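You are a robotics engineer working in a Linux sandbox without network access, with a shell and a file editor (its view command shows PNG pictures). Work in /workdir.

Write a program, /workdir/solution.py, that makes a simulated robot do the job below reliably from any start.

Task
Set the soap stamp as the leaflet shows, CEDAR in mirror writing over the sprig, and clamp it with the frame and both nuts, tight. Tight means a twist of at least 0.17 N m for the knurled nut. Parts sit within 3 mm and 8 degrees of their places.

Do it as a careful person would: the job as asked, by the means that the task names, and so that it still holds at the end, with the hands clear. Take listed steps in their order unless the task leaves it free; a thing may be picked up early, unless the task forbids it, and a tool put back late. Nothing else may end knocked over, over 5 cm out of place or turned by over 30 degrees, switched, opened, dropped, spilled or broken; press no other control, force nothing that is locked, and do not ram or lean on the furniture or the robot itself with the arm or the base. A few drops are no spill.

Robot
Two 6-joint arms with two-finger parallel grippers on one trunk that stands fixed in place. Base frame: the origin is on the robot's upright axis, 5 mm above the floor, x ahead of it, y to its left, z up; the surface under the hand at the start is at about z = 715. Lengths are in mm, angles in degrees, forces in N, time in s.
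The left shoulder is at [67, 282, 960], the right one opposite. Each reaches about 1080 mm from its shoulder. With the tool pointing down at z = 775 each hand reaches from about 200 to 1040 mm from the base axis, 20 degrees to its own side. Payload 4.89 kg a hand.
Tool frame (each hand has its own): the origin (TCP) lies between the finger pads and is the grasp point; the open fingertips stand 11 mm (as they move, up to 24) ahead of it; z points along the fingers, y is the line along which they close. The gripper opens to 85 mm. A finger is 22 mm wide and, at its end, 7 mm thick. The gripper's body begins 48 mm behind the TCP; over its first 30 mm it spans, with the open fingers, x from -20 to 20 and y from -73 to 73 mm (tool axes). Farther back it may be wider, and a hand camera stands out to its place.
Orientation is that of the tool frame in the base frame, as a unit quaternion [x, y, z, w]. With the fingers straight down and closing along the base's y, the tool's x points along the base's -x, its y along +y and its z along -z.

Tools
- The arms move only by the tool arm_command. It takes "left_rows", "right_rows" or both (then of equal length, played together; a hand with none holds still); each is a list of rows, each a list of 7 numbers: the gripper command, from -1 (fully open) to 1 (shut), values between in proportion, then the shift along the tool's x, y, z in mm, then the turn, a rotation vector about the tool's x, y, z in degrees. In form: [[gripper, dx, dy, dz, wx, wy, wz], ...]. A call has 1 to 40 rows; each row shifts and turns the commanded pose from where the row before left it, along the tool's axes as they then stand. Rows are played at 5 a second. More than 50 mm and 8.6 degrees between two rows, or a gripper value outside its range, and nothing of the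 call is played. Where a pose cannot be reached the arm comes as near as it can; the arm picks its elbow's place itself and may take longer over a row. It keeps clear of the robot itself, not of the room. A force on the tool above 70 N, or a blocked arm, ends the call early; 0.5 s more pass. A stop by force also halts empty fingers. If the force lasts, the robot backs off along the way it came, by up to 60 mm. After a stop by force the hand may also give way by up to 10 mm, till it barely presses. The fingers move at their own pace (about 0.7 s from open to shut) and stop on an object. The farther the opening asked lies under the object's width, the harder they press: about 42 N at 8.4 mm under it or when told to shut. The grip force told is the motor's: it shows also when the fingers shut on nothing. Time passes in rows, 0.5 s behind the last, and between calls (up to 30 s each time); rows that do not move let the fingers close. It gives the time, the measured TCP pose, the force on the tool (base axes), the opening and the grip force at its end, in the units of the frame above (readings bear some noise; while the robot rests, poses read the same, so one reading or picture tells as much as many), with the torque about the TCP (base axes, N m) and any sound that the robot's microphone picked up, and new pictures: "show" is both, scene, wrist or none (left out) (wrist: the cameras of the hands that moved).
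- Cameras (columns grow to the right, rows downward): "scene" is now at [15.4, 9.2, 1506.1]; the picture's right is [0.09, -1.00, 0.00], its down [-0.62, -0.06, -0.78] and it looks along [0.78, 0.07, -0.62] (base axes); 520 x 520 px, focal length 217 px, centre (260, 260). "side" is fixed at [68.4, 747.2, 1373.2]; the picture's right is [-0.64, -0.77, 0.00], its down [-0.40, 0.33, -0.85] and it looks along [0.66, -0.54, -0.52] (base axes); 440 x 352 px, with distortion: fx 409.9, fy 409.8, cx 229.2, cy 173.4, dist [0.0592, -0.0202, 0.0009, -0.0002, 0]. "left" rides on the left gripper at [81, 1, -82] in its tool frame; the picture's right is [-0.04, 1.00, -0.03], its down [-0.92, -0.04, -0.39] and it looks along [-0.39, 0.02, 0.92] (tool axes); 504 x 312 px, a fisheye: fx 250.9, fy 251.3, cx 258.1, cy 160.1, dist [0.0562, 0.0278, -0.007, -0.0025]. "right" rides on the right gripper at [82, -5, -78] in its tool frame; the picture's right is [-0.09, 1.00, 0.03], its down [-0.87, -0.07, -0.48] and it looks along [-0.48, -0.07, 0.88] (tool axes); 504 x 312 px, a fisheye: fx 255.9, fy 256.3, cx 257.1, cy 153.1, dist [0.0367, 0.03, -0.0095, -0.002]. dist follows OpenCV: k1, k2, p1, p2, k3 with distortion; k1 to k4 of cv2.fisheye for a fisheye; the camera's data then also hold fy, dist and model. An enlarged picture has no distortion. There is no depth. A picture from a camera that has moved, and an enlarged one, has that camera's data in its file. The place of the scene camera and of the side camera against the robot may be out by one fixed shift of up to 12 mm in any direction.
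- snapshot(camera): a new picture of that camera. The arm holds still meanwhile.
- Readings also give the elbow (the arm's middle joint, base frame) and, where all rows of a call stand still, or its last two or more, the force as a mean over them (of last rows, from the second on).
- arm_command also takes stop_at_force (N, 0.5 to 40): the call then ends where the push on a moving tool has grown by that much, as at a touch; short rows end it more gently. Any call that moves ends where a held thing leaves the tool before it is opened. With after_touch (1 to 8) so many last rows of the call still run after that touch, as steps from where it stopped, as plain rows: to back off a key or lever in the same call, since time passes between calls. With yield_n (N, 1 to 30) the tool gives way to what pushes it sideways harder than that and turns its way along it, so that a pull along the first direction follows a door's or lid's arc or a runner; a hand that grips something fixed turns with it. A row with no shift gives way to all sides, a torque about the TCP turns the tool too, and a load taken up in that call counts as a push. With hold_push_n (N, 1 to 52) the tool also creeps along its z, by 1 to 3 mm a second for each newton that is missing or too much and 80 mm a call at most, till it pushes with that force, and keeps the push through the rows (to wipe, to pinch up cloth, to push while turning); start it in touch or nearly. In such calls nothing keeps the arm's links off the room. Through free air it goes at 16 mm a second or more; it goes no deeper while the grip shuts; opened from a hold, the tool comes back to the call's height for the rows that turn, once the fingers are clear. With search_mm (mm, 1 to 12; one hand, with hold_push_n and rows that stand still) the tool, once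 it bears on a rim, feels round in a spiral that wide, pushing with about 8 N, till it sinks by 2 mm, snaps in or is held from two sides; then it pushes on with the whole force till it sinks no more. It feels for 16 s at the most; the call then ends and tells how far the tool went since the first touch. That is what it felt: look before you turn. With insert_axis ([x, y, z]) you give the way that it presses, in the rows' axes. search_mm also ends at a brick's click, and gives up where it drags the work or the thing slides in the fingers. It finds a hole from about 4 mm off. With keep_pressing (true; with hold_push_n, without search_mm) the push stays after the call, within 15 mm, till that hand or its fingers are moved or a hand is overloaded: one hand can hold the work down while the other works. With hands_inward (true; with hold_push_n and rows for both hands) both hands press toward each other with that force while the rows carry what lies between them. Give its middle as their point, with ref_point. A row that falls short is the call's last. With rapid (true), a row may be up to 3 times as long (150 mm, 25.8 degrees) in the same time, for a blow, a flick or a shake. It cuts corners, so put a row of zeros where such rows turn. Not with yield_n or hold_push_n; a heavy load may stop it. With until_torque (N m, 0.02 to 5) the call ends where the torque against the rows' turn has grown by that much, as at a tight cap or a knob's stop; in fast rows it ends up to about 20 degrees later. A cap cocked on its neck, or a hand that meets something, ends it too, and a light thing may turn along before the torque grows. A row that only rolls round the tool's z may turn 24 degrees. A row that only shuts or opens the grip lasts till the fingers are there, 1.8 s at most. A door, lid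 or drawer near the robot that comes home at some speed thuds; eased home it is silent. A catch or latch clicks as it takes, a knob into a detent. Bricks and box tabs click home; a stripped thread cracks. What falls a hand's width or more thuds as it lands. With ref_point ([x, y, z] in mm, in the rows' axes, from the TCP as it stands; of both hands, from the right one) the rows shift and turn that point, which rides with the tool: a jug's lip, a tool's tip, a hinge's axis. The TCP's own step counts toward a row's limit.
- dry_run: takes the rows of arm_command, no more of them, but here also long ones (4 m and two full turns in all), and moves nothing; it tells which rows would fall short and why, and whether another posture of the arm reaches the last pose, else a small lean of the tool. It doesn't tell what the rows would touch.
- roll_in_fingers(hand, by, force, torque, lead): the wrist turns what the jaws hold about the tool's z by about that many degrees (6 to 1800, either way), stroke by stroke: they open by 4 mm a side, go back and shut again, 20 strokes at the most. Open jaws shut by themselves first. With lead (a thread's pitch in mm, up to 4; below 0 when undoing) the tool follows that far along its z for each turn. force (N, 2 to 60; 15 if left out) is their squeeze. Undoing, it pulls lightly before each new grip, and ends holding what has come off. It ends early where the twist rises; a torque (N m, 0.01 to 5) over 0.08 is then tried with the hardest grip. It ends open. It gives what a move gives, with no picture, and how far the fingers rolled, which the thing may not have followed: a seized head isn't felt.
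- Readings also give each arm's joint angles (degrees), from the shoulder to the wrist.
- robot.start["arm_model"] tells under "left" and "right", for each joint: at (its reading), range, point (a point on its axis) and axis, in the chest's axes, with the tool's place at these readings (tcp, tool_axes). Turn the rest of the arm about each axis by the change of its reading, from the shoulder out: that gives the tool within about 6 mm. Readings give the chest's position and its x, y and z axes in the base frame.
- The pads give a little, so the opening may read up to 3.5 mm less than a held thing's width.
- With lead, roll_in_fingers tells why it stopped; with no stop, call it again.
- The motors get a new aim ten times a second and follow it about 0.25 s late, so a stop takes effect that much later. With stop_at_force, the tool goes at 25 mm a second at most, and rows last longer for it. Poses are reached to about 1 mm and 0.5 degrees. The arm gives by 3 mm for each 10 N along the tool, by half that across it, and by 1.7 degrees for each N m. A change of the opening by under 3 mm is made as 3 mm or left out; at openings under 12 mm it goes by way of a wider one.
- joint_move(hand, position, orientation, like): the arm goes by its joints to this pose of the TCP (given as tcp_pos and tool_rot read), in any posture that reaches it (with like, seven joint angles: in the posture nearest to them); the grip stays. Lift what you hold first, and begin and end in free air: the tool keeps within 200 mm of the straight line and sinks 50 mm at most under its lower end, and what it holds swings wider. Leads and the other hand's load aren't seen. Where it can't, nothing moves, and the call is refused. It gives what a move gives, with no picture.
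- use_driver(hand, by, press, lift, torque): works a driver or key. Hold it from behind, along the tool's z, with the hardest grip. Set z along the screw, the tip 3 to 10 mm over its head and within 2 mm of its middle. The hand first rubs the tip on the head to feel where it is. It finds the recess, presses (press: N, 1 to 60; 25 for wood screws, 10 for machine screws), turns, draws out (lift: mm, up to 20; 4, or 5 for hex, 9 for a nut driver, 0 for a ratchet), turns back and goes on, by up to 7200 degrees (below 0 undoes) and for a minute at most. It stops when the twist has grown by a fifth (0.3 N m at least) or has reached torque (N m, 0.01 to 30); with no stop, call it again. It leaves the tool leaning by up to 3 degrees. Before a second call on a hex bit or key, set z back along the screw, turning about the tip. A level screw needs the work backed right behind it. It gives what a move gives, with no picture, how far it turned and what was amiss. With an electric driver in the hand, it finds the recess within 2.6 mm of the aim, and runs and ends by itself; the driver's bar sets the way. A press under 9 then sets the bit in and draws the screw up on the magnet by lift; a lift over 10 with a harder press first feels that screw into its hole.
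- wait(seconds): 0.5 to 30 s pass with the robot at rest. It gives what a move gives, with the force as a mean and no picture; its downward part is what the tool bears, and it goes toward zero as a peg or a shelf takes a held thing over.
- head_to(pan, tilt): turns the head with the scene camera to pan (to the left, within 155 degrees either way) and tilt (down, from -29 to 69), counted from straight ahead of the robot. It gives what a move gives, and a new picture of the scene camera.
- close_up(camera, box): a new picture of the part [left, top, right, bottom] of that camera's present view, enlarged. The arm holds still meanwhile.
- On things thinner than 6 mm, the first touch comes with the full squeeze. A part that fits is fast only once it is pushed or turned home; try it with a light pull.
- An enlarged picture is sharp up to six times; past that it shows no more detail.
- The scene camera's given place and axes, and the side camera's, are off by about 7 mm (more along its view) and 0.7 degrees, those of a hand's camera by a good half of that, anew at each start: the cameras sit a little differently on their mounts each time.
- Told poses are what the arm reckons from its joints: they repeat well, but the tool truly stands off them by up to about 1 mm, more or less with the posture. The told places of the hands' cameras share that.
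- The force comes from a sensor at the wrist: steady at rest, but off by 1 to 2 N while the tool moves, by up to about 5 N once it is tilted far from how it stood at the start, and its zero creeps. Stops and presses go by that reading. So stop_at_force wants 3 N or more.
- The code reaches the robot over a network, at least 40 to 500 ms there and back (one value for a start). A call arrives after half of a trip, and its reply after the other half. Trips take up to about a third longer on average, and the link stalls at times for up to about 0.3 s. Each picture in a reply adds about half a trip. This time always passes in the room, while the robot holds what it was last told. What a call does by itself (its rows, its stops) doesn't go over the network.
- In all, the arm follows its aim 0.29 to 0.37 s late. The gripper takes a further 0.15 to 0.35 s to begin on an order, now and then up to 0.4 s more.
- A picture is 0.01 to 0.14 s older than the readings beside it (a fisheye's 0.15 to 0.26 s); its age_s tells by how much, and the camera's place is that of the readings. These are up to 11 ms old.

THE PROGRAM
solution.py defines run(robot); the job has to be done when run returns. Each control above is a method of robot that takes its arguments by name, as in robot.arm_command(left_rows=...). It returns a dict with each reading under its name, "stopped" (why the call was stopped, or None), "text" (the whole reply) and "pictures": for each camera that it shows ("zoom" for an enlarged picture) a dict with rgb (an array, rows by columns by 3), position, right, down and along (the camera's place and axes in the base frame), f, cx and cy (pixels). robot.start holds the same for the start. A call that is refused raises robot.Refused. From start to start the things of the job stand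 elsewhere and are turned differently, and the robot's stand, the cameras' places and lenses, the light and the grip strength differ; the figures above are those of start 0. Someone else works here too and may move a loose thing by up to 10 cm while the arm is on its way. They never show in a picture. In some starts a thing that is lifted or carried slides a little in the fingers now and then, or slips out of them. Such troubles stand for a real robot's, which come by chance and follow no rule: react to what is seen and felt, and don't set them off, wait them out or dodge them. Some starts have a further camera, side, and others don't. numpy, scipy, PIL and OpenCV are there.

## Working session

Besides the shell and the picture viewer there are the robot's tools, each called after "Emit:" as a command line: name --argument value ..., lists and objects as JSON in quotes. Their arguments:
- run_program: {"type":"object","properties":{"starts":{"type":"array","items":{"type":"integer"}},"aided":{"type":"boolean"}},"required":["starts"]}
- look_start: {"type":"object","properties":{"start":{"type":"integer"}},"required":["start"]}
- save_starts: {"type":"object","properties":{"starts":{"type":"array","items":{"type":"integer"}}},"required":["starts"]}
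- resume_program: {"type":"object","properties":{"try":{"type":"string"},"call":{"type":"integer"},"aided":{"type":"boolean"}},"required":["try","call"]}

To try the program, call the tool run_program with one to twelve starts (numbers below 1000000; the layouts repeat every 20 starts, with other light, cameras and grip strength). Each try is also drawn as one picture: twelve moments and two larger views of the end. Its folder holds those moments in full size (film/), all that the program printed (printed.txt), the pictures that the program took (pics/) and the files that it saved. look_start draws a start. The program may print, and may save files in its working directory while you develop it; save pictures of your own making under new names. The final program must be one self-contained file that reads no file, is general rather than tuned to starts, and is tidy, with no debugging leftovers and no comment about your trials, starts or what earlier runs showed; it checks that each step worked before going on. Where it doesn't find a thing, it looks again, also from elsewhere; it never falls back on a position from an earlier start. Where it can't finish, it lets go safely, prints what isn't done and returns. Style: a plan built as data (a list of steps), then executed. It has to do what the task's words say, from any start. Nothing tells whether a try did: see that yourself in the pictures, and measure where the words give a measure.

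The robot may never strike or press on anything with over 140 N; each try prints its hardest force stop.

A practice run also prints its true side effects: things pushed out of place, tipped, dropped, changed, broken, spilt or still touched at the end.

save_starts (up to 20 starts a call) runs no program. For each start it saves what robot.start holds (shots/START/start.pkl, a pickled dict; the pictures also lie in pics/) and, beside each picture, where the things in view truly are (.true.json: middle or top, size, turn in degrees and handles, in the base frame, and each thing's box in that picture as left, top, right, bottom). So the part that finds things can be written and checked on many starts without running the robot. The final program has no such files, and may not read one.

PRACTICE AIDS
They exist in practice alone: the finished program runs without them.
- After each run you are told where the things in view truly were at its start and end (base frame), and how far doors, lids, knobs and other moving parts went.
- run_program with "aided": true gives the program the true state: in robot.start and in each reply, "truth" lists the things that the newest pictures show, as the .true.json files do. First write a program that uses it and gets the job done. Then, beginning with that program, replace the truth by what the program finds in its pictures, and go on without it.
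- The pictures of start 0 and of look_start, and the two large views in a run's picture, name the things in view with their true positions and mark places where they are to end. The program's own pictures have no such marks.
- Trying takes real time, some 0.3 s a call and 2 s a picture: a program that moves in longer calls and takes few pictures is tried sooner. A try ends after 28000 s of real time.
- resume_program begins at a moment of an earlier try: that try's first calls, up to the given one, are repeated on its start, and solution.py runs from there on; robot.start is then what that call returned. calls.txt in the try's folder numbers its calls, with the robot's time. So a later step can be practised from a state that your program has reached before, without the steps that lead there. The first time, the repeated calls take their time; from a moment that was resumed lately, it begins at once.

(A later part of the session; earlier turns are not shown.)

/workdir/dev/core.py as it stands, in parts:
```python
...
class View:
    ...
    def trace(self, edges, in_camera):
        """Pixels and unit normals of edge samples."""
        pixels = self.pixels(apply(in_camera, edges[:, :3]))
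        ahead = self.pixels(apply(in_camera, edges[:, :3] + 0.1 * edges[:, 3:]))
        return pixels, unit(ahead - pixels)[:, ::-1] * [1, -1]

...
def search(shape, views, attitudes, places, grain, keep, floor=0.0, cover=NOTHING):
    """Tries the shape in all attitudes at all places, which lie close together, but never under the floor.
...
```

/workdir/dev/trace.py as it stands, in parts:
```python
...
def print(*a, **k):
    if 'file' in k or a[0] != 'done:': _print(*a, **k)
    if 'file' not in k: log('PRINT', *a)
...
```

```bash
cd /workdir && cat src/f_bench.py
```

```text
# ---------------------------------------------------------------- the bench

class Bench:
    """What is known of the bench, and the ways of looking at it and moving over it."""

    def __init__(self, robot):
        self.robot = robot
        self.arms = [Arm(robot, side) for side in ("left", "right")]
        self.head = Head(robot)
        self.table = shift(z=ROUGH_TABLE)
        self.scale, self.shapes = 1.0, {}
        self.holder = self.board = self.leaflet = None
        self.loose, self.stamp = [], {}
        self.misses = []            # tool poses at which a grip has failed

    @property
    def parts(self):
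        return [*self.stamp.values(), *self.loose]

    def pose_of(self, seat):
        return self.holder.at @ shift(*np.multiply(seat.place, self.scale))

    def shape_of(self, seat):
        return self.shapes.get(seat.name, self.shapes["letter"])

    def other(self, arm):
        return self.arms[arm is self.arms[0]]

    def ground(self):
        """The solid on which parts may lie: table, board and holder."""
        return box(2000, 2000, (-100, 0)).moved(self.table) + solid_of(filter(None, (self.board, self.holder)))

    def obstacles(self, without=None):
        """All solids: the ground, the parts, the leaflet and the room taken by what else stands behind the board."""
        solid = self.ground() + solid_of(part for part in self.parts if part is not without)
        if self.leaflet:
            clutter = box((0, 800), (175, 500), (0, 50)) + box((0, 800), (200, 500), (0, 115))
            solid += LEAFLET.solid.moved(self.leaflet.at @ shift(y=-4.5)) + clutter.moved(self.table)
        return solid

    def travel(self, arm, goal, alone=True):
        """Takes the tool to the goal over the lowest clear way, by default with the other arm parked."""
        if alone:
            self.park(self.other(arm))
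        solid, ways = self.obstacles() + self.other(arm).bulk(), []
        for height, back in ((70, 0), (95, 0), (120, 0), (150, 0), (190, 0), (190, 70), (250, 140)):
            first, last = (arm.within_reach(shift(-back, 0, max(self.table[2, 3] + height - end[2, 3], 0)) @ end)
                           for end in (arm.tool, goal))
            path = [first, *arm.swing_path(first, last)]
            ways.append((min(solid.clearance(arm.outline(tool)) for tool in path), path))
            if ways[-1][0] > (14 if arm.load else 45):
                break
        stopped = arm.follow(max(ways, key=lambda way: way[0])[1] + [goal], 30 if arm.load else 45, pause=3)
        if stopped:
            raise Mishap(f"the {arm.side} arm was stopped on its way ({stopped})")

    def park(self, *arms):
        for arm in arms:
            if length(arm.tool[:3, 3] - arm.rest[:3, 3]) > 30:
                self.travel(arm, arm.rest, alone=False)

    def nearest_arm(self, point):
        return min(self.arms, key=lambda arm: length(arm.base - point))

    def look(self, arm, target, margin, bearing=0, slant=25, distance=200, aside=0, alone=True):
        """A view of the target from the wanted direction, or from the nearest one that is safe."""
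        if alone:
            self.park(self.other(arm))
        ahead = heading(target - arm.base)
        aim = target + aside * turn(z=ahead)[:3, 1]
        solid = self.obstacles() + self.other(arm).bulk() + box(2000, 2000, (0, 50)).moved(self.table)
        for straighter, flatter, farther in sorted(itertools.product(range(4), range(5), range(6)), key=sum):
            tool = arm.viewpoint(aim, ahead + bearing * (1 - straighter / 4), slant + 8 * flatter,
                                 distance + 25 * farther)
            if arm.strain(tool) < 1.2 and solid.clearance(arm.outline(tool)) > 15:
                self.travel(arm, tool, alone)
                arm.open_wide()
                return arm.close_up(target, margin)
        raise Mishap("there is no safe place to look from")

    def find_holder(self):
        """Finds holder and leaflet roughly with the scene camera, turning the head where needed."""
        shapes = [HOLDER.scaled(scale) for scale in SCALES]
        for pan, distance in ((0, 800), (0, 600), (25, 750), (-25, 750)):
            middle = apply(turn(z=pan), [distance, 0, ROUGH_TABLE - TABLE])
            self.head.face(middle)
            hits = scan(shapes[2], self.head.close_up(middle, 400), around(turn(z=-90), 45, 3),
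                        grid(middle, (300, 400, 0), 100), 52, 2.5)
            for _, at in hits[:3]:
                self.holder, share = locate(shapes, [self.head.close_up(at[:3, 3], 150)], around(at, 4, 2),
                                            grid(at[:3, 3], (25, 15, 0), 1), 2, 1, spreads=(10, 10, 1, 1, 1, 3))
                if share > 0.6:
                    return self.lay_out()
        self.holder = None
        raise Mishap("the holder is not in sight")

    def lay_out(self):
        """Places board and table under the holder and finds the leaflet behind them."""
        level = levelled(self.holder.at)
        self.board = Thing(board_shape().scaled(self.scale), level)
        self.table = level @ shift(z=TABLE * self.scale)
        view = self.head.close_up(apply(self.table, [0, 200, 100]), 680)
        middles = apply(self.table, grid([0, 200, 0], (480, 60, 0), 60))
        self.leaflet = Thing(LEAFLET, scan(LEAFLET, view, around(level, 12, 3), middles, 36, 5)[0][1])
        self.leaflet.at, _ = fit(LEAFLET, self.leaflet.at, [view, self.head.close_up(self.leaflet.points, 30)], 6,
                                 (20, 20, 0.01, 1, 0.01, 5), axes=level)

    def sight_holder(self, arm):
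        """Views of the holder from all round, each with the holder as that view alone shows it."""
        sightings, at = [], self.holder.at
        for stand in ((0, 25, 290, 0), (-80, 25, 220, 0), (0, 42, 250, 100), (0, 12, 250, -100), (80, 25, 220, 0)):
            view = self.look(arm, at[:3, 3], 115 if sightings else 150, *stand)
            thing, share = locate([HOLDER.scaled(scale) for scale in SCALES], [view], around(at, 4, 1),
                                  grid(at[:3, 3], (45, 45, 0), 1), 2, 2, spreads=(10, 10, 20, 1, 1, 3))
            if share > 0.6:
                sightings.append((view, thing))
                at = sightings[0][1].at
        if len(sightings) < 4:
            raise Mishap(f"the {arm.side} camera does not show the holder well")
        return sightings

    def feel_holder(self, arm, at, scale):
        """The height of the holder's top, felt with shut fingers between a stud and the pockets."""
        spot = min(apply(at, np.array([[-52, 0, 0], [52, 0, 0]]) * scale), key=lambda point: length(point - arm.base))
        for lean in range(0, 40, 4):
            axes = turn(z=heading(at[:3, 1])) @ turn(y=-lean) @ DOWN
            tool = shift(*spot) @ axes @ shift(x=-8 if lean else 0, z=-fingertip(0))
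            if arm.posture(tool)[1] > 15:
                break
        arm.set_fingers(0)
        self.travel(arm, shift(z=22) @ tool)
        if not arm.follow([shift(z=-15) @ tool], stride=1.2, pause=0, stop_at_force=5):
            raise Mishap("the holder is not felt where it is seen")
        return arm.spheres(arm.tool, 0)[:, 2].min()

    def measure(self):
        """Measures the holder's pose and size and, by it, the errors of all three cameras."""
        self.park(*self.arms)
        self.find_holder()
        poses, scales = [], []
        for arm in self.arms:
            sightings = self.sight_holder(arm)
            height = self.feel_holder(arm, *calibrate(sightings)[1:])
            arm.camera_error, at, scale = calibrate(sightings, height)
            poses.append(at)
            scales.append(scale)
            self.scale = np.mean(scales)
            self.holder = Thing(HOLDER.scaled(self.scale), levelled(np.mean(poses, 0)))
        self.shapes = {shape.kind: shape.scaled(self.scale) for shape, _ in KIT}
        self.park(*self.arms)
        self.correct_head()
        self.lay_out()

    def correct_head(self):
        holder, at = self.holder.shape, self.holder.at
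        views = [self.head.close_up(apply(at, [x, 0, 0]), 200) for x in (0, -300, 300)]
        seen, _ = locate([holder], views[:1], around(at, 0, 1), grid(at[:3, 3], (60, 50, 0), 1), 2, 1,
                         spreads=(10, 10, 0.1, 0.1, 0.1, 1))
        rough = inverse(views[0].told) @ shift(*at[:3, 3] - seen.place) @ views[0].camera
        edges = np.vstack([holder.visible(at, views[0]), board_shape().scaled(self.scale).edges])
        values, _ = adjust(views, lambda v, view: edges, lambda v, view: inverse(view.told @ rough @ nudge(v)) @ at,
                           (15, 15, 15, 1, 1, 1), narrowing(4, 0.8))
        self.head.camera_error = rough @ nudge(values)

    def missing(self):
        """The kinds of part of which not all are found."""
        return [shape.kind for shape, count in KIT if sum(part.shape.kind == shape.kind for part in self.parts) < count]

    def inspect(self, spot, kinds):
        """Looks closely at a spot and notes the new part there, if there is one of these kinds."""
        arm, large = self.nearest_arm(spot), kinds == ["frame"]
        views = [self.look(arm, spot, 125 if large else 58, bearing, slant, 250 if large else 200)
                 for bearing, slant in ((-60, 35), (0, 15), (60, 35))]
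        places = grid(spot, (32, 25, 18), 1.2)
        places = places[solid_of(self.parts).near(spot, 50).distance(places) > 3]
        shapes = [self.shapes[kind] for kind in kinds]
        options = dict(floor=self.table[2, 3] - 4, cover=solid_of(self.parts).near(spot, 120))
        part, share = locate(shapes, views, None, places, 2.2 if large else 1.3, 6, **options)
        if 0.42 < share < 0.7:
            part, share = max((part, share), locate(shapes, views, ANY_WAY, places[::4], 2, 16, **options),
                              key=lambda item: item[1])
        part.at = settled(part)
        if part.shape.kind in ("letter", "sprig"):
            part = read_sign(part, self.scale, views)
        else:
            part.name = part.shape.kind
        sunk = (self.ground() + solid_of(self.parts)).distance(part.points).min() < -4
        if sunk or share < (0.55 if part.name in SIGNS else 0.64):
            return None
        self.loose.append(part)
        return part

    def overviews(self, by_hand):
        """Views that cover the table, from the head or from the hands."""
        if not by_hand:
            self.park(*self.arms)
            return [self.head.close_up(apply(self.table, [x, -40, 0]), 215) for x in (-420, -140, 140, 420)]
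        spots = apply(self.table, [[x, y, 0] for x in range(-440, 441, 220) for y in (-170, 70)])
        return [self.look(self.nearest_arm(spot), spot, 170, 0, 12, 330) for spot in spots]

    def in_reach(self, spot):
        return 330 < length((self.nearest_arm(spot).base - spot)[:2]) < 1100

    def find_frame(self, views):
        middles = apply(self.table, grid([0, -40, 26], (560, 240, 0), 80))
        hits = sorted((hit for view in views
                       for hit in scan(self.shapes["frame"], view, around(self.table, 88, 4), middles, 44, 2.5)),
                      key=lambda item: -item[0])
        for _, at in hits[:4]:
            if self.in_reach(at[:3, 3]) and self.inspect(at[:3, 3], ["frame"]):
                return

    def find_brass(self, views):
        maps = [Glints(view, self.table) for view in views]
        known, misses = [thing.points for thing in (self.leaflet, *self.parts) if thing.name != "frame"], 0
        while (kinds := [kind for kind in self.missing() if kind != "frame"]) and misses < 7:
            for glints, points in itertools.product(maps, known):
                glints.strike(points)
            _, ray = max((glints.strongest() for glints in maps), key=lambda item: item[0])
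            spot = ray[np.argmax(self.ground().distance(ray) < 14)]
            part = self.in_reach(spot) and self.inspect(spot, kinds)
            known = [part.points if part else grid(spot, (10, 10, 10), 10)]
            misses += not part

    def take_stock(self):
        """Looks for all parts whose place is not known: from the head and, if need be, from the hands."""
        for by_hand in (False, True):
            if self.missing():
                views = self.overviews(by_hand)
                if "frame" in self.missing():
                    self.find_frame(views)
                self.find_brass(views)

    def anchor(self, view, cover):
        """Shifts a view's camera so that the holder appears where it is known to be, if the view shows it."""
        at, share = fit(self.holder.shape, self.holder.at, [view], 2.5, (1, 1, 0.2, 0.03, 0.03, 0.3), cover)
        if share > 0.55:
            view.camera = self.holder.at @ inverse(at) @ view.camera
        return view

    def seen_in(self, seat, views):
        """The part that the views show in a seat, if any. A nut may stand anywhere on its thread."""
        shape, at = self.shape_of(seat), self.pose_of(seat)
        cover = solid_of([self.holder, *(part for other, part in self.stamp.items() if other != seat)])
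        if seat.name in SIGNS:
            part = read_sign(Thing(shape, at), self.scale, views, reach=3)
        else:
            places = grid(at[:3, 3] + 4 * UP, (0, 0, 5), 0.5) if seat.name == "nut" else at[None, :3, 3]
            part, share = locate([shape], views, around(at, 0, 1), places, 1.3, 1,
                                 spreads=(2, 2, 2, 1, 1, 1), cover=cover)
            part.name = seat.name if share > 0.62 else None
        off = difference(at, part.at)
        high = STUD_TOP - POCKET if seat.name == "nut" else 1.5
        if part.name == seat.name and length(off[:2]) < 3.2 and -1.5 < off[2] < high and length(off[3:]) < 6:
            return part
        return None

    def check_stamp(self, arm):
        """Looks which seats are filled, and looks again from elsewhere where an expected part is not seen."""
        found = {}
        for stands in (((-45, 28), (45, 28)), ((-80, 15), (15, 22)), ((80, 15), (-15, 38))):
            views = [self.anchor(self.look(arm, self.holder.place + 10 * UP, 98, *stand, 215),
                                 solid_of(self.stamp.values())) for stand in stands]
            for seat in (*ROW, SPRIG, FRAME, *NUTS.values()):
                if seat not in found and (part := self.seen_in(seat, views)):
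                    found[seat] = part
            if set(self.stamp) <= set(found):
                break
        self.stamp = found
```

```bash
cd /workdir && cat src/g_grasp.py dev/trace.py dev/x2.py dev/mkcal.py | cut -c1-220; cat src/b_geometry.py
```

```text
# ---------------------------------------------------------------- choosing a grip

LEANS = (0, 2, 5, 10, 16, 24, 32, 40, 50, 58, 66, 78, 90, 102, 114, 124, 135, 146, 160, 180)
SETTING_LEANS, SCREWING_LEANS = LEANS[:7], LEANS[:3]
SKEWS = (0, 5, 10, 16)
FULL_HOLD = {"letter": 170, "sprig": 170, "nut": 30, "frame": 140}      # square mm under a pad
RELEASE, DRAG = 8.0, 30.0


@dataclass(eq=False)
class Grip:
    """The tool's pose in a part's frame, the width held and how good a hold that is."""
    tool: np.ndarray
    width: float
    merit: float


@dataclass
class Move:
    arm: Arm
    grip: Grip
    opening: float
    goal: np.ndarray


def equivalents(shape, at):
    """The poses in which a part looks as it does in this one."""
    step = {"nut": 20, "frame": 180}.get(shape.kind, 360)
    sides = (turn(), turn(x=180)) if step < 360 else (turn(),)
    return [at @ turn(z=angle) @ side for angle in range(0, 360, step) for side in sides]


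def hand_axes(flip, lean, skew):
    """The tool's axes on a pair of faces. It leans about the closing line; a skew tips that line for more reach."""
    return turn(z=flip) @ turn(y=lean) @ DOWN @ turn(x=skew)


@cache
def grips(shape, faces, flip, lean, skew):
    """The grips on a pair of faces that hold enough of them and touch the part nowhere else."""
    axes, (half, spacing, height) = hand_axes(flip, lean, skew), faces.halves
    both = [grid([0, y, 0], (half - 0.25, 0, height - 0.25), 0.5) for y in (-spacing, spacing)]
    across, _, along = apply(inverse(axes), both).T
    hand = hand_spheres(2 * spacing + 0.6 + (2 * height + 6) * np.radians(abs(skew)))
    hand = np.vstack([hand + [x, 0, 2, 0] for x in (-2, 2)])
    sides = range(-60, 61, 10) if shape.kind == "frame" else range(-14, 15, 2)
    if shape.kind == "nut" and abs(lean) in SCREWING_LEANS:
        sides = [0]
    found = []
    for side in sides:
        covered = np.where(np.abs(across - side) < 11, along, 1e3)
        for depth in covered.min() + np.r_[2:9:0.75, 10:24:1.5]:
            hold = min(0.25 * np.sum(covered < min(depth, 100), 0).min() / FULL_HOLD[shape.kind], 1)
            tool = faces.at @ axes @ shift(side, 0, depth - fingertip(2 * spacing))
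            if hold > 0.25 and shape.solid.moved(inverse(tool)).clearance(hand) > 0:
                found.append(Grip(tool, 2 * spacing, 1.2 * hold - 0.02 * abs(side) - (hold < 0.33)))
    return found


def backed(tool, distance):
    """The tool drawn back upward, square to the line along which the fingers close."""
    return shift(*distance * unit(UP - tool[:3, 1] * tool[2, 1])) @ tool


def room(arm, tool, gaps, solid):
    """The least clearance of the hand at the tool pose with each gap, and on its way there with the last."""
    least = np.inf
    for distance, gap in [(0, gap) for gap in gaps] + [(12, gaps[-1]), (30, gaps[-1])]:
        least = min(least, solid.clearance(arm.spheres(backed(tool, distance), gap)))
        if least < 0:
            break
    return least


def tightness(clearance):
    return 0.6 / min(clearance, 6) - 0.1 if clearance > 0.5 else np.inf


def ways_to_move(arm, part, goals, slants):
    """All (merit, arm, grip, goal) by which the arm reaches the part and a goal, obstacles aside."""
    for faces, slant in itertools.product(part.shape.faces, slants):
        axes = faces.at @ hand_axes(*slant)
        ends = goals[tilt(goals @ axes) > 114]
        if len(ends) and tilt(part.at @ axes) > 114 and (held := grips(part.shape, faces, *slant)):
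            tools = np.array([grip.tool for grip in held])
            strains = arm.strain(part.at @ tools)[:, None] + arm.strain(ends @ tools[:, None])
            for grip, strain in zip(held, strains):
                yield from ((grip.merit - strain[end], arm, grip, ends[end]) for end in np.argsort(strain)[:4]
                            if np.isfinite(strain[end]))


def choose_move(bench, part, goals, leans, skew=0):
    """The best way to take a part and put it at one of the goals, or None."""
    solid = bench.obstacles(without=part)
    here, there = solid.near(part.place, 260), solid.near(goals[0][:3, 3], 260)

    @cache
    def approach(arm, grip):
        found = []
        for spare in (2, 4, 7):
            opening = grip.width + 2 * spare
            found.append((min(spare, room(arm, part.at @ grip.tool, (grip.width, opening), here)), opening))
            if found[-1][0] < 0.5:
                break
        return max(found)

    best, score = None, -np.inf
    slants = list(itertools.product((0, 180), {*leans, *np.negative(leans)}, {skew, -skew}))
    ways = [way for arm in bench.arms for way in ways_to_move(arm, part, np.array(goals), slants)]
    for merit, arm, grip, goal in sorted(ways, key=lambda way: -way[0]):
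        if merit <= score:
            break
        clearance, opening = approach(arm, grip)
        merit -= tightness(clearance) + sum(length(difference(miss, part.at @ grip.tool)) < 9 for miss in bench.misses)
        if merit > score:
            merit -= tightness(room(arm, goal @ grip.tool, (grip.width, grip.width + RELEASE), there))
        if merit > score:
            best, score = Move(arm, grip, opening, goal), merit
    return best


def choose_drag(bench, part):
    """An arm, a tool pose with the shut fingertips on top of a part, and a shift that takes the part into the open."""
    solid, points = bench.obstacles(without=part).near(part.place, 300), part.points
    top = np.r_[points[points[:, 2] > points[:, 2].max() - 4, :2].mean(0), points[:, 2].max()]
    halo = part.place + (points - part.place) * [2.5, 2.5, 1]

    def freedom(pull):
        swept = [solid.distance(points + 3 * UP + share * pull).min() for share in (0.1, 0.3, 0.6, 1)]
        return np.minimum(swept, 2).sum() + np.minimum(solid.distance(halo + 3 * UP + pull), 2).mean() - pull[0] / 900

    pull = max((DRAG * turn(z=bearing)[:3, 0] for bearing in range(0, 360, 15)), key=freedom)

    def cost(way):
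        arm, tool = way
        return max(arm.strain(at) + tightness(room(arm, at, (0,), solid)) for at in (tool, shift(*pull) @ tool))

    ways = [(arm, shift(*top) @ turn(y=-lean) @ turn(z=roll) @ DOWN @ shift(x=side, z=-fingertip(0)))
            for arm in bench.arms for lean in (0, 10, 20) for roll in range(0, 360, 20) for side in (0, 8)]
    if np.isinf(cost(best := min(ways, key=cost))):
        raise Mishap(f"the fingers do not get at the {part.shape.kind}")
    return *best, pull


# ======== development tracing (not part of the final program)
import pickle, sys, time, traceback
np.set_printoptions(suppress=True, precision=2, linewidth=200)
_F = {}; _LOG = open('trace.txt', 'w'); _PICS = []; _EV = []; _T0 = time.time(); _N = [0]; _B = []
def log(*a):
    print('%4d %4.0f' % (_N[0], time.time() - _T0), *a, file=_LOG, flush=True)
def _six(at):
    if _B and _B[0].holder is not None: return difference(_B[0].holder.at, at)
    return difference(np.eye(4), at)
_vi = View.__init__
def _vinit(self, picture, error):
    _vi(self, picture, error); self.n = len(_PICS)
    _PICS.append(dict(picture, rgb=cv2.imencode('.png', picture['rgb'])[1], error=error, call=_N[0]))
View.__init__ = _vinit
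def _event(who, shape, at, views, share, cover=NOTHING, start=None):
    _EV.append(dict(who=who, kind=shape.kind, edges=shape.edges, solid=(shape.solid.poses, shape.solid.halves), at=at, start=start, share=share,
                    views=[(v.n, v.camera.copy()) for v in views], cover=(cover.poses, cover.halves)))
    return 'ev%d' % (len(_EV) - 1)
_fit = fit
def fit(shape, at, views, reach, spreads=(10, 10, 10, 20, 20, 20), cover=NOTHING, axes=np.eye(4)):
    out = _fit(shape, at, views, reach, spreads, cover, axes)
    who = sys._getframe(1).f_code.co_name
    if who not in ('locate', '<listcomp>', '<genexpr>'):
        log('  fit', who, shape.kind, '%.2f' % out[1], 'moved', difference(at, out[0]), 'at', _six(out[0])[:3], _event(who, shape, out[0], views, out[1], cover, at))
    return out
_locate = locate
def locate(shapes, views, *a, **k):
    t, share = _locate(shapes, views, *a, **k)
    who = sys._getframe(1).f_code.co_name
    log('  locate', who, t.shape.kind, '%.2f' % share, _six(t.at), _event(who, t.shape, t.at, views, share, k.get('cover', NOTHING)))
    return t, share
_cm = choose_move; _ST = []
def choose_move(b, p, *a):
    _ST.append(dict(call=_N[0], scale=b.scale, holder=b.holder.at, leaflet=b.leaflet.at, loose=[(t.shape.kind, t.at, t.name) for t in b.loose],
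                    stamp=[(s.name, s.place, t.at) for s, t in b.stamp.items()]))
    return _cm(b, p, *a)
_rh = refit_held
def refit_held(part, scale, views, tool, fingers):
    out = _rh(part, scale, views, tool, fingers)
    log('  held', part.name, '%.2f' % out[1], len(views), 'moved', difference(part.at, out[0]), 'at', _six(out[0])[:3], _event('held', part.shape, out[0], views, out[1], fingers, part.at))
    return out
def _wrap(owner, name, after=None, before=None):
    get = (lambda: globals()[name]) if owner is None else (lambda: getattr(owner, name))
    try: f = get()
    except (KeyError, AttributeError): return
    def g(*a, **k):
        if before: log(name, before(*a, **k))
        t = time.time(); out = f(*a, **k)
        if after: log(' ', name, '->', after(out, *a), '(%.0fs)' % (time.time() - t))
        return out
    if owner is None: globals()[name] = g
    else: setattr(owner, name, g)
_wrap(Bench, '__init__', lambda o, b, *a: _B.append(b))
_wrap(None, 'calibrate', lambda o, *a: (difference(np.eye(4), o[0]), o[1][:3, 3], round(heading(o[1][:3, 0]), 2), round(o[2], 4)))
_wrap(Bench, 'feel_holder', lambda o, *a: o)
_wrap(Bench, 'inspect', lambda o, *a: o and (o.shape.kind, o.name, round(tilt(o.at))), lambda b, spot, kinds: (_six(shift(*spot))[:3], kinds))
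_wrap(Bench, 'overviews', None, lambda b, h: h)
_wrap(None, 'choose_move', lambda m, b, p, *a: m and (p.name, m.arm.side, 'grip', difference(DOWN, m.grip.tool), 'merit %.2f open +%.0f' % (m.grip.merit, m.opening - m.grip.width),
      'pick', m.arm.posture(p.at @ m.grip.tool)[0].round(), round(m.arm.posture(p.at @ m.grip.tool)[1]), 'put', m.arm.posture(m.goal @ m.grip.tool)[0].round(), round(m.arm.posture(m.goal @ m.grip.tool)[1])))
for _n in ('take', 'restage', 'lower_in', 'let_go', 'recover'): _wrap(None, _n, None, lambda *a, **k: '')
_sm = sign_match; _SM = []
def sign_match(name, *a):
    out = _sm(name, *a); _SM.append((round(out[0], 2), name)); return out
def _signs():
    out = sorted(_SM)[::-1][:2]; _SM.clear(); return ' '.join('%s%.2f' % (n[0], m) for m, n in out)
_wrap(Bench, 'check_stamp', lambda o, b, *a: [(s.name, difference(b.pose_of(s), p.at)[:3].round(1).tolist()) for s, p in b.stamp.items()][-3:])
_wrap(None, 'read_sign', lambda o, *a: (o.name, _signs()))
PATIENCE = 9
_follow = Arm.follow
def _f(self, path, *a, **k):
    out = _follow(self, path, *a, **k)
    who = sys._getframe(1).f_code.co_name
    err = _six(self.tool)[:3] - _six(path[-1])[:3] if len(path) else np.zeros(3)
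    if who != 'travel' or out or length(err) > 2.5:
        log('    move', who, self.side[0], 'at', _six(self.tool @ (self.load.at if self.load else np.eye(4)))[:3], 'err', err, 'F', _F[self.side], 'gap %.1f' % self.gap, (out or '')[8:].replace('the force on the tool cha
    return out
Arm.follow = _f
class _Robot:
    def __init__(self, r): self._r = r
    def __getattr__(self, n):
        f = getattr(self._r, n)
        if n in ('start', 'Refused'): return f
        def g(**k):
            _N[0] += 1
            out = f(**k)
            for s in ('left', 'right'): _F[s] = np.array(out.get(s + '_wrist_force', _F.get(s)))
            if n == 'roll_in_fingers': log('    roll', k['by'], out['stopped'], out.get('fingers rolled'), out[k['hand'] + '_tcp_pos'], out[k['hand'] + '_moment'])
            for line in out['text'].splitlines():
                if not line.startswith(('left_', 'right_', 'chest', 'head pan', 'time_s', 'stopped', 'fingers rolled', 'strokes')) and 'joints allow' not in line and n in ('arm_command', 'roll_in_fingers'): log('    NOTE
            return out
        return g
_attempt = attempt
def attempt(title, action, b, *a):
    def act(*a):
        try: action(*a)
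        except Mishap: raise
        except Exception: print(traceback.format_exc()[-900:]); raise
    return _attempt(title, act, b, *a)
_print = print
def print(*a, **k):
    if 'file' in k or a[0] != 'done:': _print(*a, **k)
    if 'file' not in k: log('PRINT', *a)
_run = run
def run(robot):
    try: _run(_Robot(robot))
    except Exception: print(traceback.format_exc()[-900:])
    finally:
        pickle.dump(dict(pics=_PICS, events=_EV, states=_ST), open('trace.pkl', 'wb'))
        _print('calls', _N[0], 'pictures', len(_PICS), 'cpu %.0f' % time.process_time())

_CAL = {'scale': 0.9519881666373567, 'holder': [[-0.0888153862311783, 0.9960481048466517, 0.0, 729.987269837815], [-0.9960481048466517, -0.0888153862311783, 0.0, -1.0888614117970135], [0.0, 0.0, 1.0, 749.7305273571903], 
def _m(b):
    b.scale = _CAL['scale']; at = np.array(_CAL['holder']); b.holder = Thing(HOLDER.scaled(b.scale), at)
    b.shapes = {s.kind: s.scaled(b.scale) for s, _ in KIT}; b.board = Thing(board_shape().scaled(b.scale), at)
    b.table = at @ shift(z=TABLE * b.scale); b.leaflet = Thing(LEAFLET, b.table @ shift(-368, 156))
    b.arms[0].camera_error, b.arms[1].camera_error = np.array(_CAL['errs'])
    b.stamp = {s: Thing(b.shape_of(s), b.pose_of(s), s.name) for s in (*ROW, SPRIG, FRAME, *NUTS.values())}
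Bench.measure = _m
"""python mkcal.py RUN -> x2.py: harness that skips measuring"""
from ev import *
d=trace(sys.argv[1]); st=d['states'][-1]
errs=[]
for p in d['pics']:
    if p['position'][2]<1300 and not np.allclose(p['error'],np.eye(4)) and not any(np.allclose(p['error'],e) for e in errs): errs.append(p['error'])
first=[l for l in open('/workdir/runs/%s/trace.txt'%sys.argv[1]) if 'calibrate' in l][1]
v=np.array([float(x) for x in re.search(r'array\(\[(.*?)\]',first).group(1).split(',')])
errs.sort(key=lambda e:length(e[:3,3]-v[:3]))
open('x2.py','w').write('\n_CAL = '+repr(dict(scale=float(st['scale']),holder=st['holder'].tolist(),errs=[e.tolist() for e in errs]))+'''
def _m(b):
    b.scale = _CAL['scale']; at = np.array(_CAL['holder']); b.holder = Thing(HOLDER.scaled(b.scale), at)
    b.shapes = {s.kind: s.scaled(b.scale) for s, _ in KIT}; b.board = Thing(board_shape().scaled(b.scale), at)
    b.table = at @ shift(z=TABLE * b.scale); b.leaflet = Thing(LEAFLET, b.table @ shift(-368, 156))
    b.arms[0].camera_error, b.arms[1].camera_error = np.array(_CAL['errs'])
    b.stamp = {s: Thing(b.shape_of(s), b.pose_of(s), s.name) for s in (*ROW, SPRIG, FRAME, *NUTS.values())}
Bench.measure = _m
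''')

# ---------------------------------------------------------------- poses

def pose(axes=np.eye(3), place=(0, 0, 0)):
    out = np.eye(4)
    out[:3, :3], out[:3, 3] = axes, place
    return out


def shift(x=0.0, y=0.0, z=0.0):
    return pose(place=(x, y, z))


def nudge(six):
    """The pose made of a shift and a rotation vector."""
    return pose(cv2.Rodrigues(np.radians(np.array(six[3:], float)))[0], six[:3])


def turn(x=0.0, y=0.0, z=0.0):
    return nudge([0, 0, 0, x, y, z])


def inverse(at):
    return pose(at[:3, :3].T, -at[:3, :3].T @ at[:3, 3])


def apply(at, points):
    return np.asarray(points, float) @ at[:3, :3].T + at[:3, 3]


def difference(first, second):
    """Shift and rotation vector that lead from one pose to another, in the first one's axes."""
    step = inverse(first) @ second
    return np.r_[step[:3, 3], Rotation.from_matrix(step[:3, :3]).as_rotvec(degrees=True)]


def length(vectors):
    return np.linalg.norm(vectors, axis=-1)


def dot(first, second):
    return np.sum(first * second, -1)


def unit(vectors):
    return vectors / np.maximum(length(vectors), 1e-9)[..., None]


def heading(vector):
    return np.degrees(np.arctan2(vector[1], vector[0]))


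def tilt(at):
    """The angle between a pose's z and the upright."""
    return np.degrees(np.arccos(np.clip(at[..., 2, 2], -1, 1)))


def levelled(at):
    return shift(*at[:3, 3]) @ turn(z=heading(at[:3, 0]))


UP = np.array([0.0, 0.0, 1.0])
DOWN = turn(y=180)
```

```bash
cd /workdir && ls runs | tail -20; for s in 118 121; do grep -n -B14 -A6 "did not shut" runs/022_start$s/trace.txt | cut -c1-200; echo ----; done
```

```text
014_start116
014_start118
014_start119
015_start100
016_start100
017_start100
018_start100
019_start100
020_start100
021_start100
022_start118
022_start119
022_start121
022_start124
022_start125
022_start126
022_start128
022_start133
023_start128
024_start128
478- 485 1524   read_sign -> ('C', 'C0.93 D0.77') (0s)
479- 485 1524   read_sign -> ('sprig', 's0.94 s0.58') (0s)
480- 485 1524   locate seen_in frame 0.90 [-0.01  0.57  4.21  0.77  0.2   0.06] ev122
481- 485 1525   locate seen_in nut 0.07 [-67.74   0.52  21.91   0.07  -0.05   0.  ] ev123
482- 485 1525   locate seen_in nut 0.09 [69.27 -0.55 11.46  0.05  0.6   0.  ] ev124
483- 485 1525   check_stamp -> [('C', [0.9, -0.2, 0.0]), ('sprig', [0.6, -0.6, 0.0]), ('frame', [-0.0, 0.6, 0.4])] (25s)
484- 485 1525 PRINT done: lay the frame on
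485- 485 1528   choose_move -> ('nut', 'right', 'grip', array([  -0.  ,   -0.  ,  -22.83,   -0.  ,   -0.  , -180.  ]), 'merit 0.84 open +14', 'pick', array([-0.,  0., -0.,  8.]), 195, 'put', array([ 2
486- 485 1528 take 
487- 487 1537   fit straddle nut 0.95 moved [-0.55  0.39 -0.    0.   -0.    0.  ] at [250.05  -7.76 -14.11] ev125
488- 488 1540     move set_fingers r at [249.98  -8.26  48.94] err [0. 0. 0.] F [-1.2  0.5  0.5] gap 38.4 
489- 489 1545     move straddle r at [249.89  -7.96  31.44] err [-0.16 -0.19  0.72] F [-2.  -0.4  1.2] gap 38.4 
490- 490 1548     move straddle r at [250.09  -7.96   7.94] err [ 0.04 -0.2  -0.78] F [-0.8 -0.3  0.7] gap 38.4 
491- 491 1551     move set_fingers r at [250.09  -7.96   8.04] err [0. 0. 0.] F [-0.8 -0.4  0.6] gap 13.3 
492: 491 1551 PRINT screw the left nut tight: the fingers did not shut squarely on the nut
493- 491 1551 recover 
494- 491 1551 let_go 
495- 492 1554     move set_fingers r at [250.09  -7.96   8.04] err [0. 0. 0.] F [-0.8 -0.2  1. ] gap 13.3 
496- 493 1557     move let_go r at [249.99  -8.06  37.84] err [-0.18 -0.1  -0.2 ] F [-1.2 -0.3  0.3] gap 13.3 
497- 495 1565     move set_fingers r at [-15.92 -14.85 132.34] err [0. 0. 0.] F [-2.  -0.1  0.5] gap 85.3 
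498- 496 1567   fit anchor holder 0.93 moved [-0.52  0.15  0.13 -0.    0.   -0.01] at [-0.52  0.15  0.13] ev126
----
357- 335 1054   locate seen_in frame 0.87 [ 0.9  -0.48  3.82  0.63  0.08  0.12] ev90
358- 335 1055   locate seen_in nut 0.10 [-71.25  -1.23  23.4    0.01  -0.15  -0.  ] ev91
359- 335 1055   locate seen_in nut 0.10 [73.72  1.57 20.26 -0.01 -0.29 -0.  ] ev92
360- 335 1055   check_stamp -> [('C', [2.2, -1.0, 0.0]), ('sprig', [0.8, -0.6, 0.0]), ('frame', [0.9, -0.5, -0.1])] (16s)
361- 335 1055 PRINT done: lay the frame on
362- 335 1055   choose_move -> None (0s)
363- 335 1055 restage 
364- 335 1065   choose_move -> ('nut', 'right', 'grip', array([  -0.  ,   -0.  ,  -21.78,   -0.  ,   -0.  , -160.  ]), 'merit 1.05 open +14', 'pick', array([ 1.,  0., -0.,  6.]), 159, 'put', array([24
365- 335 1065 take 
366- 337 1076   fit straddle nut 0.92 moved [-0.36  0.1  -0.   -0.   -0.    0.  ] at [ 305.88 -104.36  -14.  ] ev93
367- 338 1078     move set_fingers r at [ 305.51 -105.05   48.4 ] err [0. 0. 0.] F [0.7 0.6 0. ] gap 38.4 
368- 339 1081     move straddle r at [ 305.59 -104.35   29.9 ] err [-0.29  0.01  0.12] F [0.  0.2 0.1] gap 38.4 
369- 340 1083     move straddle r at [ 305.7  -104.26    8.2 ] err [-0.18  0.1   0.42] F [0.7 0.  0.1] gap 38.4 
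370- 341 1085     move set_fingers r at [ 305.71 -104.16    8.3 ] err [0. 0. 0.] F [0.5 0.1 0.1] gap 14.4 
371: 341 1085 PRINT screw the left nut tight: the fingers did not shut squarely on the nut
372- 341 1085 recover 
373- 341 1085 let_go 
374- 342 1086     move set_fingers r at [ 305.71 -104.16    8.3 ] err [0. 0. 0.] F [ 0.2 -0.1  0.1] gap 14.4 
375- 343 1088     move let_go r at [ 305.59 -104.35   38.9 ] err [-0.25 -0.19  0.6 ] F [ 0.3 -0.1 -0.6] gap 14.4 
376- 346 1095   fit anchor holder 0.84 moved [-0.67 -0.27  0.02  0.   -0.    0.01] at [-0.67 -0.27  0.02] ev94
377- 348 1100   fit anchor holder 0.85 moved [-0.17 -0.23 -0.05 -0.   -0.    0.14] at [-0.17 -0.23 -0.05] ev95
----
```

```bash
cd /workdir && for s in 118 121; do grep -n -A200 "did not shut" runs/022_start$s/trace.txt | grep -E "inspect|straddle nut|NOTE" | head -8 | cut -c1-200; echo; grep -n -B400 "did not shut" runs/022_start$s/trace.txt | grep -E "locate inspect nut" | cut -c1-200; echo ----; done; sed -n 485,493p runs/022_start118/calls.txt | cut -c1-200
```

```text
511- 503 1590 inspect (array([ 396.54, -116.71,   -8.64]), ['nut'])
512- 509 1612   locate inspect nut 0.93 [ 405.99 -103.3   -25.46   -0.18    1.26  117.41] ev131
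513- 509 1612   inspect -> ('nut', 'nut', 0) (22s)
514- 509 1612 inspect (array([330.78, -59.21,  -5.64]), ['nut'])
515- 515 1633   locate inspect nut 0.93 [338.35 -47.09 -14.08  -0.67   0.67  47.54] ev132
516- 515 1633   inspect -> ('nut', 'nut', 0) (22s)
519- 517 1646   fit straddle nut 0.95 moved [-0.21  0.01 -0.    0.   -0.    0.  ] at [338.43 -46.89 -14.08] ev133
566- 554 2237   fit straddle nut 0.95 moved [-0.01  0.38 -0.   -0.   -0.    0.  ] at [ 406.34 -103.43  -25.46] ev142

120- 175  491   locate inspect nut 0.95 [ 406.09 -103.35  -25.74   -0.16    1.1   117.33] ev36
123- 181  505   locate inspect nut 0.91 [249.93  -8.26 -14.17  -0.39  -0.36 -32.67] ev37
344- 370 1105   locate inspect nut 0.94 [ 405.92 -103.35  -25.51   -0.05    1.89  147.39] ev87
347- 376 1120   locate inspect nut 0.92 [249.87  -8.18 -14.21  -0.55   0.45  87.45] ev88
448- 457 1401   locate inspect nut 0.95 [ 406.   -103.17  -25.76   -1.12    0.04  -32.83] ev114
451- 463 1423   locate inspect nut 0.94 [249.71  -8.34 -14.1   -0.81   0.44  67.45] ev115
----
389- 353 1108 inspect (array([352.2 , -68.79,  -6.88]), ['nut'])
391- 360 1123   locate inspect nut 0.90 [359.94 -55.4  -14.15  -0.49  -0.14 -26.73] ev99
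392- 360 1123   inspect -> ('nut', 'nut', 0) (15s)
393- 360 1123 inspect (array([286.39, -33.95,  -6.88]), ['nut'])
394- 366 1137   locate inspect nut 0.88 [292.47 -17.21 -14.17  -0.6   -0.39  23.32] ev100
395- 366 1137   inspect -> ('nut', 'nut', 0) (14s)
400- 368 1148   fit straddle nut 0.90 moved [ 0.13  0.26 -0.   -0.   -0.    0.  ] at [292.75 -17.13 -14.17] ev101
410- 377 1181 inspect (array([  20.  , -220.  ,  -26.65]), ['nut'])

60-  98  327   locate inspect nut 0.91 [360.04 -55.42 -14.24  -1.22   0.6   63.5 ] ev22
63- 104  340   locate inspect nut 0.92 [ 305.91 -104.74  -14.     -1.68    0.67   83.52] ev23
----
485 1500.1 s close_up
486 1508.1 s arm_command
487 1508.5 s close_up
488 1511.6 s arm_command
489 1514.1 s arm_command
490 1517.9 s arm_command
491 1520.5 s arm_command
492 1522.9 s arm_command
493 1525.3 s arm_command
```

```bash
cd /workdir && grep -h "  roll " runs/01[24]_*/trace.txt runs/02[234]_*/trace.txt | sed -E 's/^ *[0-9]+ +[0-9]+ +roll //; s/\[.*//; s/[0-9]+\.[0-9]+/N/g' | sed -E 's/ [0-9N-]+ $//' | sort | uniq -c | sort -rn | head -20; grep -h "  roll " runs/022_start128/trace.txt runs/022_start126/trace.txt runs/024_start128/trace.txt| cut -c1-220
```

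```text
    178 540 None
     65 540 the twist at the wrist rose to the torque asked for
     61 360 None
     18 50 None
     14 50 the twist at the wrist rose to the torque asked for
      3 540 the grip shut on nothing
      1 60 None
      1 360 the grip shut on nothing
 302  905     roll 360 None 360.0 [736.5, 67.7, 791.7] [-0.13, -0.06, 0.0]
 305  981     roll 540 None 540.0 [737.3, 68.3, 782.5] [-0.07, -0.05, 0.02]
 308 1046     roll 540 None 540.0 [736.5, 68.0, 784.0] [-0.11, -0.04, -0.01]
 311 1113     roll 540 None 540.0 [736.4, 67.9, 783.4] [0.0, -0.02, 0.0]
 314 1142     roll 540 the twist at the wrist rose to the torque asked for 79.0 [737.0, 67.5, 784.4] [-0.09, -0.08, 0.01]
 315 1154     roll 50 None 50.0 [736.9, 67.6, 784.3] [0.01, -0.11, 0.01]
 316 1175     roll 50 None 50.0 [737.0, 67.9, 784.2] [-0.07, -0.12, 0.01]
 339 1285     roll 360 None 360.0 [724.3, -68.9, 792.8] [-0.05, -0.13, 0.03]
 342 1355     roll 540 None 540.0 [724.1, -68.8, 783.6] [-0.03, -0.16, 0.01]
 345 1443     roll 540 None 540.0 [724.1, -69.2, 783.2] [-0.07, -0.13, 0.02]
 348 1540     roll 540 None 540.0 [724.2, -69.2, 783.9] [-0.04, -0.13, 0.02]
 351 1605     roll 540 the twist at the wrist rose to the torque asked for 81.0 [724.6, -68.8, 784.6] [0.03, -0.14, 0.01]
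 352 1655     roll 50 None 49.0 [724.6, -68.9, 784.6] [-0.14, -0.1, 0.03]
 353 1672     roll 50 None 50.0 [724.7, -69.0, 784.6] [-0.03, -0.09, 0.0]
 317 1002     roll 360 None 360.0 [847.5, 41.9, 789.2] [-0.08, -0.06, 0.02]
 320 1066     roll 540 None 540.0 [847.2, 42.0, 788.2] [0.05, -0.01, 0.0]
 323 1123     roll 540 None 540.0 [847.0, 41.9, 783.1] [0.03, -0.05, 0.02]
 326 1197     roll 540 None 540.0 [847.4, 41.7, 782.4] [0.02, -0.06, 0.03]
 329 1237     roll 540 the twist at the wrist rose to the torque asked for 144.0 [846.8, 42.0, 783.7] [0.01, -0.01, 0.01]
 330 1273     roll 50 None 50.0 [846.4, 41.9, 783.9] [0.04, 0.02, 0.01]
 331 1285     roll 50 None 50.0 [846.7, 42.4, 783.8] [0.07, -0.04, 0.02]
 355 1415     roll 360 None 360.0 [850.6, -92.6, 789.6] [-0.1, 0.06, -0.04]
 358 1504     roll 540 None 540.0 [851.0, -92.6, 783.1] [-0.19, 0.0, -0.03]
 361 1592     roll 540 None 540.0 [850.5, -92.6, 782.4] [-0.08, 0.04, -0.03]
 364 1682     roll 540 None 540.0 [850.5, -92.8, 783.5] [-0.16, 0.13, -0.04]
 367 1740     roll 540 the twist at the wrist rose to the torque asked for 193.0 [850.9, -92.9, 784.3] [-0.17, 0.0, -0.03]
 368 1780     roll 50 None 50.0 [851.0, -93.0, 784.1] [-0.18, -0.06, -0.01]
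 369 1797     roll 50 None 50.0 [850.7, -92.9, 784.0] [-0.13, 0.03, -0.02]
  59  344     roll 540 the twist at the wrist rose to the torque asked for 50.0 [738.7, 67.1, 781.3] [0.09, 0.01, 0.0]
  71  401     roll 540 the grip shut on nothing 0.0 [735.3, 68.6, 781.1] [0.19, -0.06, 0.0]
  83  503     roll 540 the twist at the wrist rose to the torque asked for 77.0 [738.9, 67.2, 781.3] [0.05, 0.02, 0.0]
 171  981     roll 540 the grip shut on nothing 0.0 [720.9, -73.4, 781.8] [-0.07, -0.14, 0.03]
 183 1062     roll 540 the grip shut on nothing 0.0 [722.6, -70.8, 781.5] [-0.09, 0.04, 0.04]
 195 1192     roll 540 the twist at the wrist rose to the torque asked for 123.0 [727.3, -68.9, 782.1] [0.0, -0.04, 0.03]
```

```bash
cd /workdir && f=$(grep -l "360 the grip shut on nothing" runs/0*/trace.txt); echo $f; grep -B8 -A10 "360 the grip shut on nothing" $f | cut -c1-230; echo; grep -B5 -A3 "540 the grip shut on nothing" runs/024_start128/trace.txt | cut -c1-200 | head -22
```

```text
runs/012_start37/trace.txt
 488 2039     move lower_in r at [-68.55  -0.76  21.47] err [ 0.03 -0.68  3.27] F [-3.  -0.6  7.8] gap 22.1 
 489 2043     move lower_in r at [-68.78  -1.39  34.27] err [-0.23 -0.63 -1.63] F [-1.9  0.6  0.5] gap 22.1 
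 492 2049   fit anchor holder 0.86 moved [-0.2  -0.37 -0.03  0.   -0.    0.09] at [-0.2  -0.37 -0.03] ev134
 492 2049   fit anchor holder 0.85 moved [-0.23  0.11 -0.16 -0.    0.    0.31] at [-0.23  0.11 -0.16] ev135
 492 2049   fit sight_load nut 0.80 moved [-1.29  1.04 -1.59 -0.21 -0.6   0.  ] at [-69.17   0.38  33.23] ev136
 492 2049   locate sight_load nut 0.56 [-69.48   0.65  30.57  19.31  23.17 -39.04] ev137
 493 2053     move lower_in r at [-69.22  -0.33  23.58] err [-0.78 -0.16 -0.82] F [-1.8  0.4  1.1] gap 22.1 
 494 2057     move lower_in r at [-68.7    0.26  19.7 ] err [-0.21  0.11 -0.22] F [-2.1  0.8  1.4] gap 22.1 in row 5 (right hand): FORCE as was asked; the commanded pose now lies on the row's line, 
 495 2108     roll 360 the grip shut on nothing 276.0 [725.1, 62.4, 799.2] [-0.04, -0.25, -0.01]
 496 2112     move set_fingers r at [-68.15  -1.16  48.17] err [0. 0. 0.] F [-2.   0.1  1.1] gap 32.0 
 497 2115     move screw_nut r at [-68.97  -1.06  34.87] err [ 0.06  0.31 -0.3 ] F [-1.9 -0.1  1.5] gap 32.0 
 498 2202     roll 540 None 540.0 [726.3, 63.3, 783.5] [-0.12, -0.25, 0.0]
 499 2204     move set_fingers r at [-69.19  -0.08  32.47] err [0. 0. 0.] F [-2.2  0.6  1.4] gap 30.8 
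 500 2205     move screw_nut r at [-69.25  -1.3   35.47] err [-0.21  0.08  0.3 ] F [-2.2  0.7  1.1] gap 30.8 
 501 2280     roll 540 None 540.0 [726.2, 63.2, 785.4] [-0.07, -0.28, -0.01]
 502 2281     move set_fingers r at [-69.08  -0.17  34.27] err [0. 0. 0.] F [-2.2  0.4  1.4] gap 31.3 
 503 2283     move screw_nut r at [-69.17  -1.08  34.17] err [-0.13  0.29 -1.  ] F [-2.3  0.6  1.6] gap 31.3 
 504 2355     roll 540 None 540.0 [726.5, 63.2, 784.6] [-0.16, -0.27, 0.0]
 505 2357     move set_fingers r at [-69.11   0.13  33.57] err [0. 0. 0.] F [-2.4  0.8  1.5] gap 31.3 

  64  351     move set_fingers l at [-68.57   0.12  48.57] err [0. 0. 0.] F [-0.3 -0.9  0. ] gap 3.3 
  65  355     move press l at [-68.56   0.02  42.07] err [0.03 0.07 4.92] F [ 0.  -1.1  1. ] gap 3.3 in row 12 (left hand): FORCE as was asked; the commanded pose now lies on the row's line, 
  68  376     move press l at [-67.46   1.13  41.97] err [-0.1  -0.01 -6.18] F [-5.9  0.4 35.9] gap 3.3 
  69  381     move set_fingers l at [-67.4    1.63  42.07] err [0. 0. 0.] F [-0.1 -0.7  0.2] gap 33.2 
  70  395     move _tq l at [-68.54  -0.18  29.97] err [-0.33 -0.83 -5.5 ] F [-6.9 -0.1 25.5] gap 35.6 
  71  401     roll 540 the grip shut on nothing 0.0 [735.3, 68.6, 781.1] [0.19, -0.06, 0.0]
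  73  412     move set_fingers l at [-69.89  -0.9   31.37] err [0. 0. 0.] F [ 0.  -1.1 -0.1] gap 32.8 
  74  413     move _tq l at [-69.79  -0.89  45.97] err [0.1  0.01 0.6 ] F [-0.2 -0.9 -0.4] gap 32.8 
  74  413 PRINT 50N(-0.04 )-49:0.02 False -48:-0.05
--
 164  922     move set_fingers r at [68.96 -0.87 42.17] err [0. 0. 0.] F [-5.3 -1.9 28. ] gap 3.5 
 165  927     move press r at [69.02 -0.46 42.27] err [ 0.39 -0.49  5.12] F [-2.   0.   2.9] gap 4.0 in row 5 (right hand): FORCE as was asked; the commanded pose now lies on the row's line, 
 168  948     move press r at [66.18  1.09 42.47] err [-0.21  0.08 -5.68] F [-7.7  3.9 39.2] gap 4.8 
 169  953     move set_fingers r at [66.2   1.9  42.37] err [0. 0. 0.] F [-0.5  0.5  0. ] gap 33.2 
 170  973     move _tq r at [72.27  0.33 29.17] err [ 1.72 -3.56 -4.3 ] F [-12.9  -2.5  35.8] gap 39.6 
 171  981     roll 540 the grip shut on nothing 0.0 [720.9, -73.4, 781.8] [-0.07, -0.14, 0.03]
 173 1000     move set_fingers r at [72.83 -2.63 32.07] err [0. 0. 0.] F [-0.1  0.4 -0.8] gap 33.2 
 174 1001     move _tq r at [74.04 -1.52 45.17] err [ 1.21  1.11 -0.9 ] F [-0.5  0.6 -0.4] gap 33.2 
 174 1001 PRINT 50N(-0.34 )0:-0.27 False 0:-0.07
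--
 176 1005     move set_fingers r at [69.8   1.02 46.87] err [0. 0. 0.] F [ 0.1  0.5 -0.3] gap 4.4 
 177 1008     move press r at [69.71  0.91 42.47] err [1.07 0.88 5.32] F [-0.4  0.4 -0.1] gap 4.4 in row 8 (right hand): FORCE as was asked; the commanded pose now lies on the row's line, 
```

```bash
cd /workdir && python - <<'E'
import glob,re
for f in sorted(glob.glob('runs/01[24]_*/trace.txt')+glob.glob('runs/022_*/trace.txt')):
    out=[];tot=0
    for l in open(f):
        m=re.search(r'  roll (\d+) (.*?) (-?[\d.]+) \[',l)
        if m:
            if m.group(1)=='50': out.append('+%d%s'%(float(m.group(3)),'T' if 'torque' in m.group(2) else ''));continue
            tot+=float(m.group(3))
            if 'torque' in m.group(2): out.append('%d'%tot);tot=0
    print(f[5:-10],' '.join(out),tot or '', end=' | ')
E
cat runs/024_start128/printed.txt | cut -c1-400
```

```text
012_start20 2428 2439  | 012_start24 2630 2634  | 012_start25 1792 1833  | 012_start26 2162 2170  | 012_start28 2059 2062  | 012_start29 2112 2102  | 012_start30 2415 2409  | 012_start31 2100 2131  | 012_start37 2516 2571  | 012_start41   | 012_start47 2332 2342  | 012_start53 2181 2229  | 014_start100 2415 2450  | 014_start101 1802 1882  | 014_start102 1998 1988  | 014_start103 2058 2056  | 014_start107 2311 2340  | 014_start109 2134 2101  | 014_start112 2448 2477  | 014_start114 2059 2096  | 014_start115 1841 1826  | 014_start116 1980 1987  | 014_start118 2031 2031  | 014_start119 1860 1858  | 022_start118 2031 +50 +50 2131 +50 +50  | 022_start119 1861 +0T +0T 1870 +0T +0T  | 022_start121 1868 +0T +0T 1884 +0T +50  | 022_start124 2629 +0T +50 2632 +0T +50  | 022_start125 1819 +1T +0T 1804 +1T +50  | 022_start126 2124 +50 +50 2173 +50 +50  | 022_start128 2059 +50 +50 2061 +49 +50  | 022_start133 2215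 +0T +50 2231 +0T +50  | nut 50N(-0.05 )-48:-0.05 12N(0.06 )-4:0.04 20N(0.13 )-3:0.10 28N(0.18 )-2:0.15 36N(0.23 )0:0.21 44N(0.29 )3:0.26 50N(0.33 )4:0.30
50N(-0.08 )-26:-0.01 True -1:-0.03
50N(-0.04 )-49:0.02 False -48:-0.05
50N(-0.05 )-96:0.02 True 3:-0.02
lean 2 50N(-0.04 )-23:-0.04 45N(0.19 [-4, 3, 45])7:0.20
lean 5 50N(-0.37 )6:-0.33 45N(0.27 [-13, 14, 45])8:0.28
nut 50N(-0.06 )-48:-0.02 12N(0.05 )-4:0.03 20N(0.12 )-3:0.10 28N(0.16 )-1:0.09 36N(0.23 )2:0.22 44N(0.26 )5:0.22 50N(0.33 )6:0.26
50N(-0.34 )0:-0.27 False 0:-0.07
50N(-0.05 )-48:0.02 False -47:-0.01
50N(-0.06 )-95:0.00 True 2:-0.01
lean 2 50N(-0.06 )-26:0.01 45N(0.27 [-9, 3, 43])6:0.24
lean 5 50N(-0.36 )4:-0.28 45N(0.30 [-17, 11, 43])7:0.24
calls 229 pictures 2 cpu 9
```

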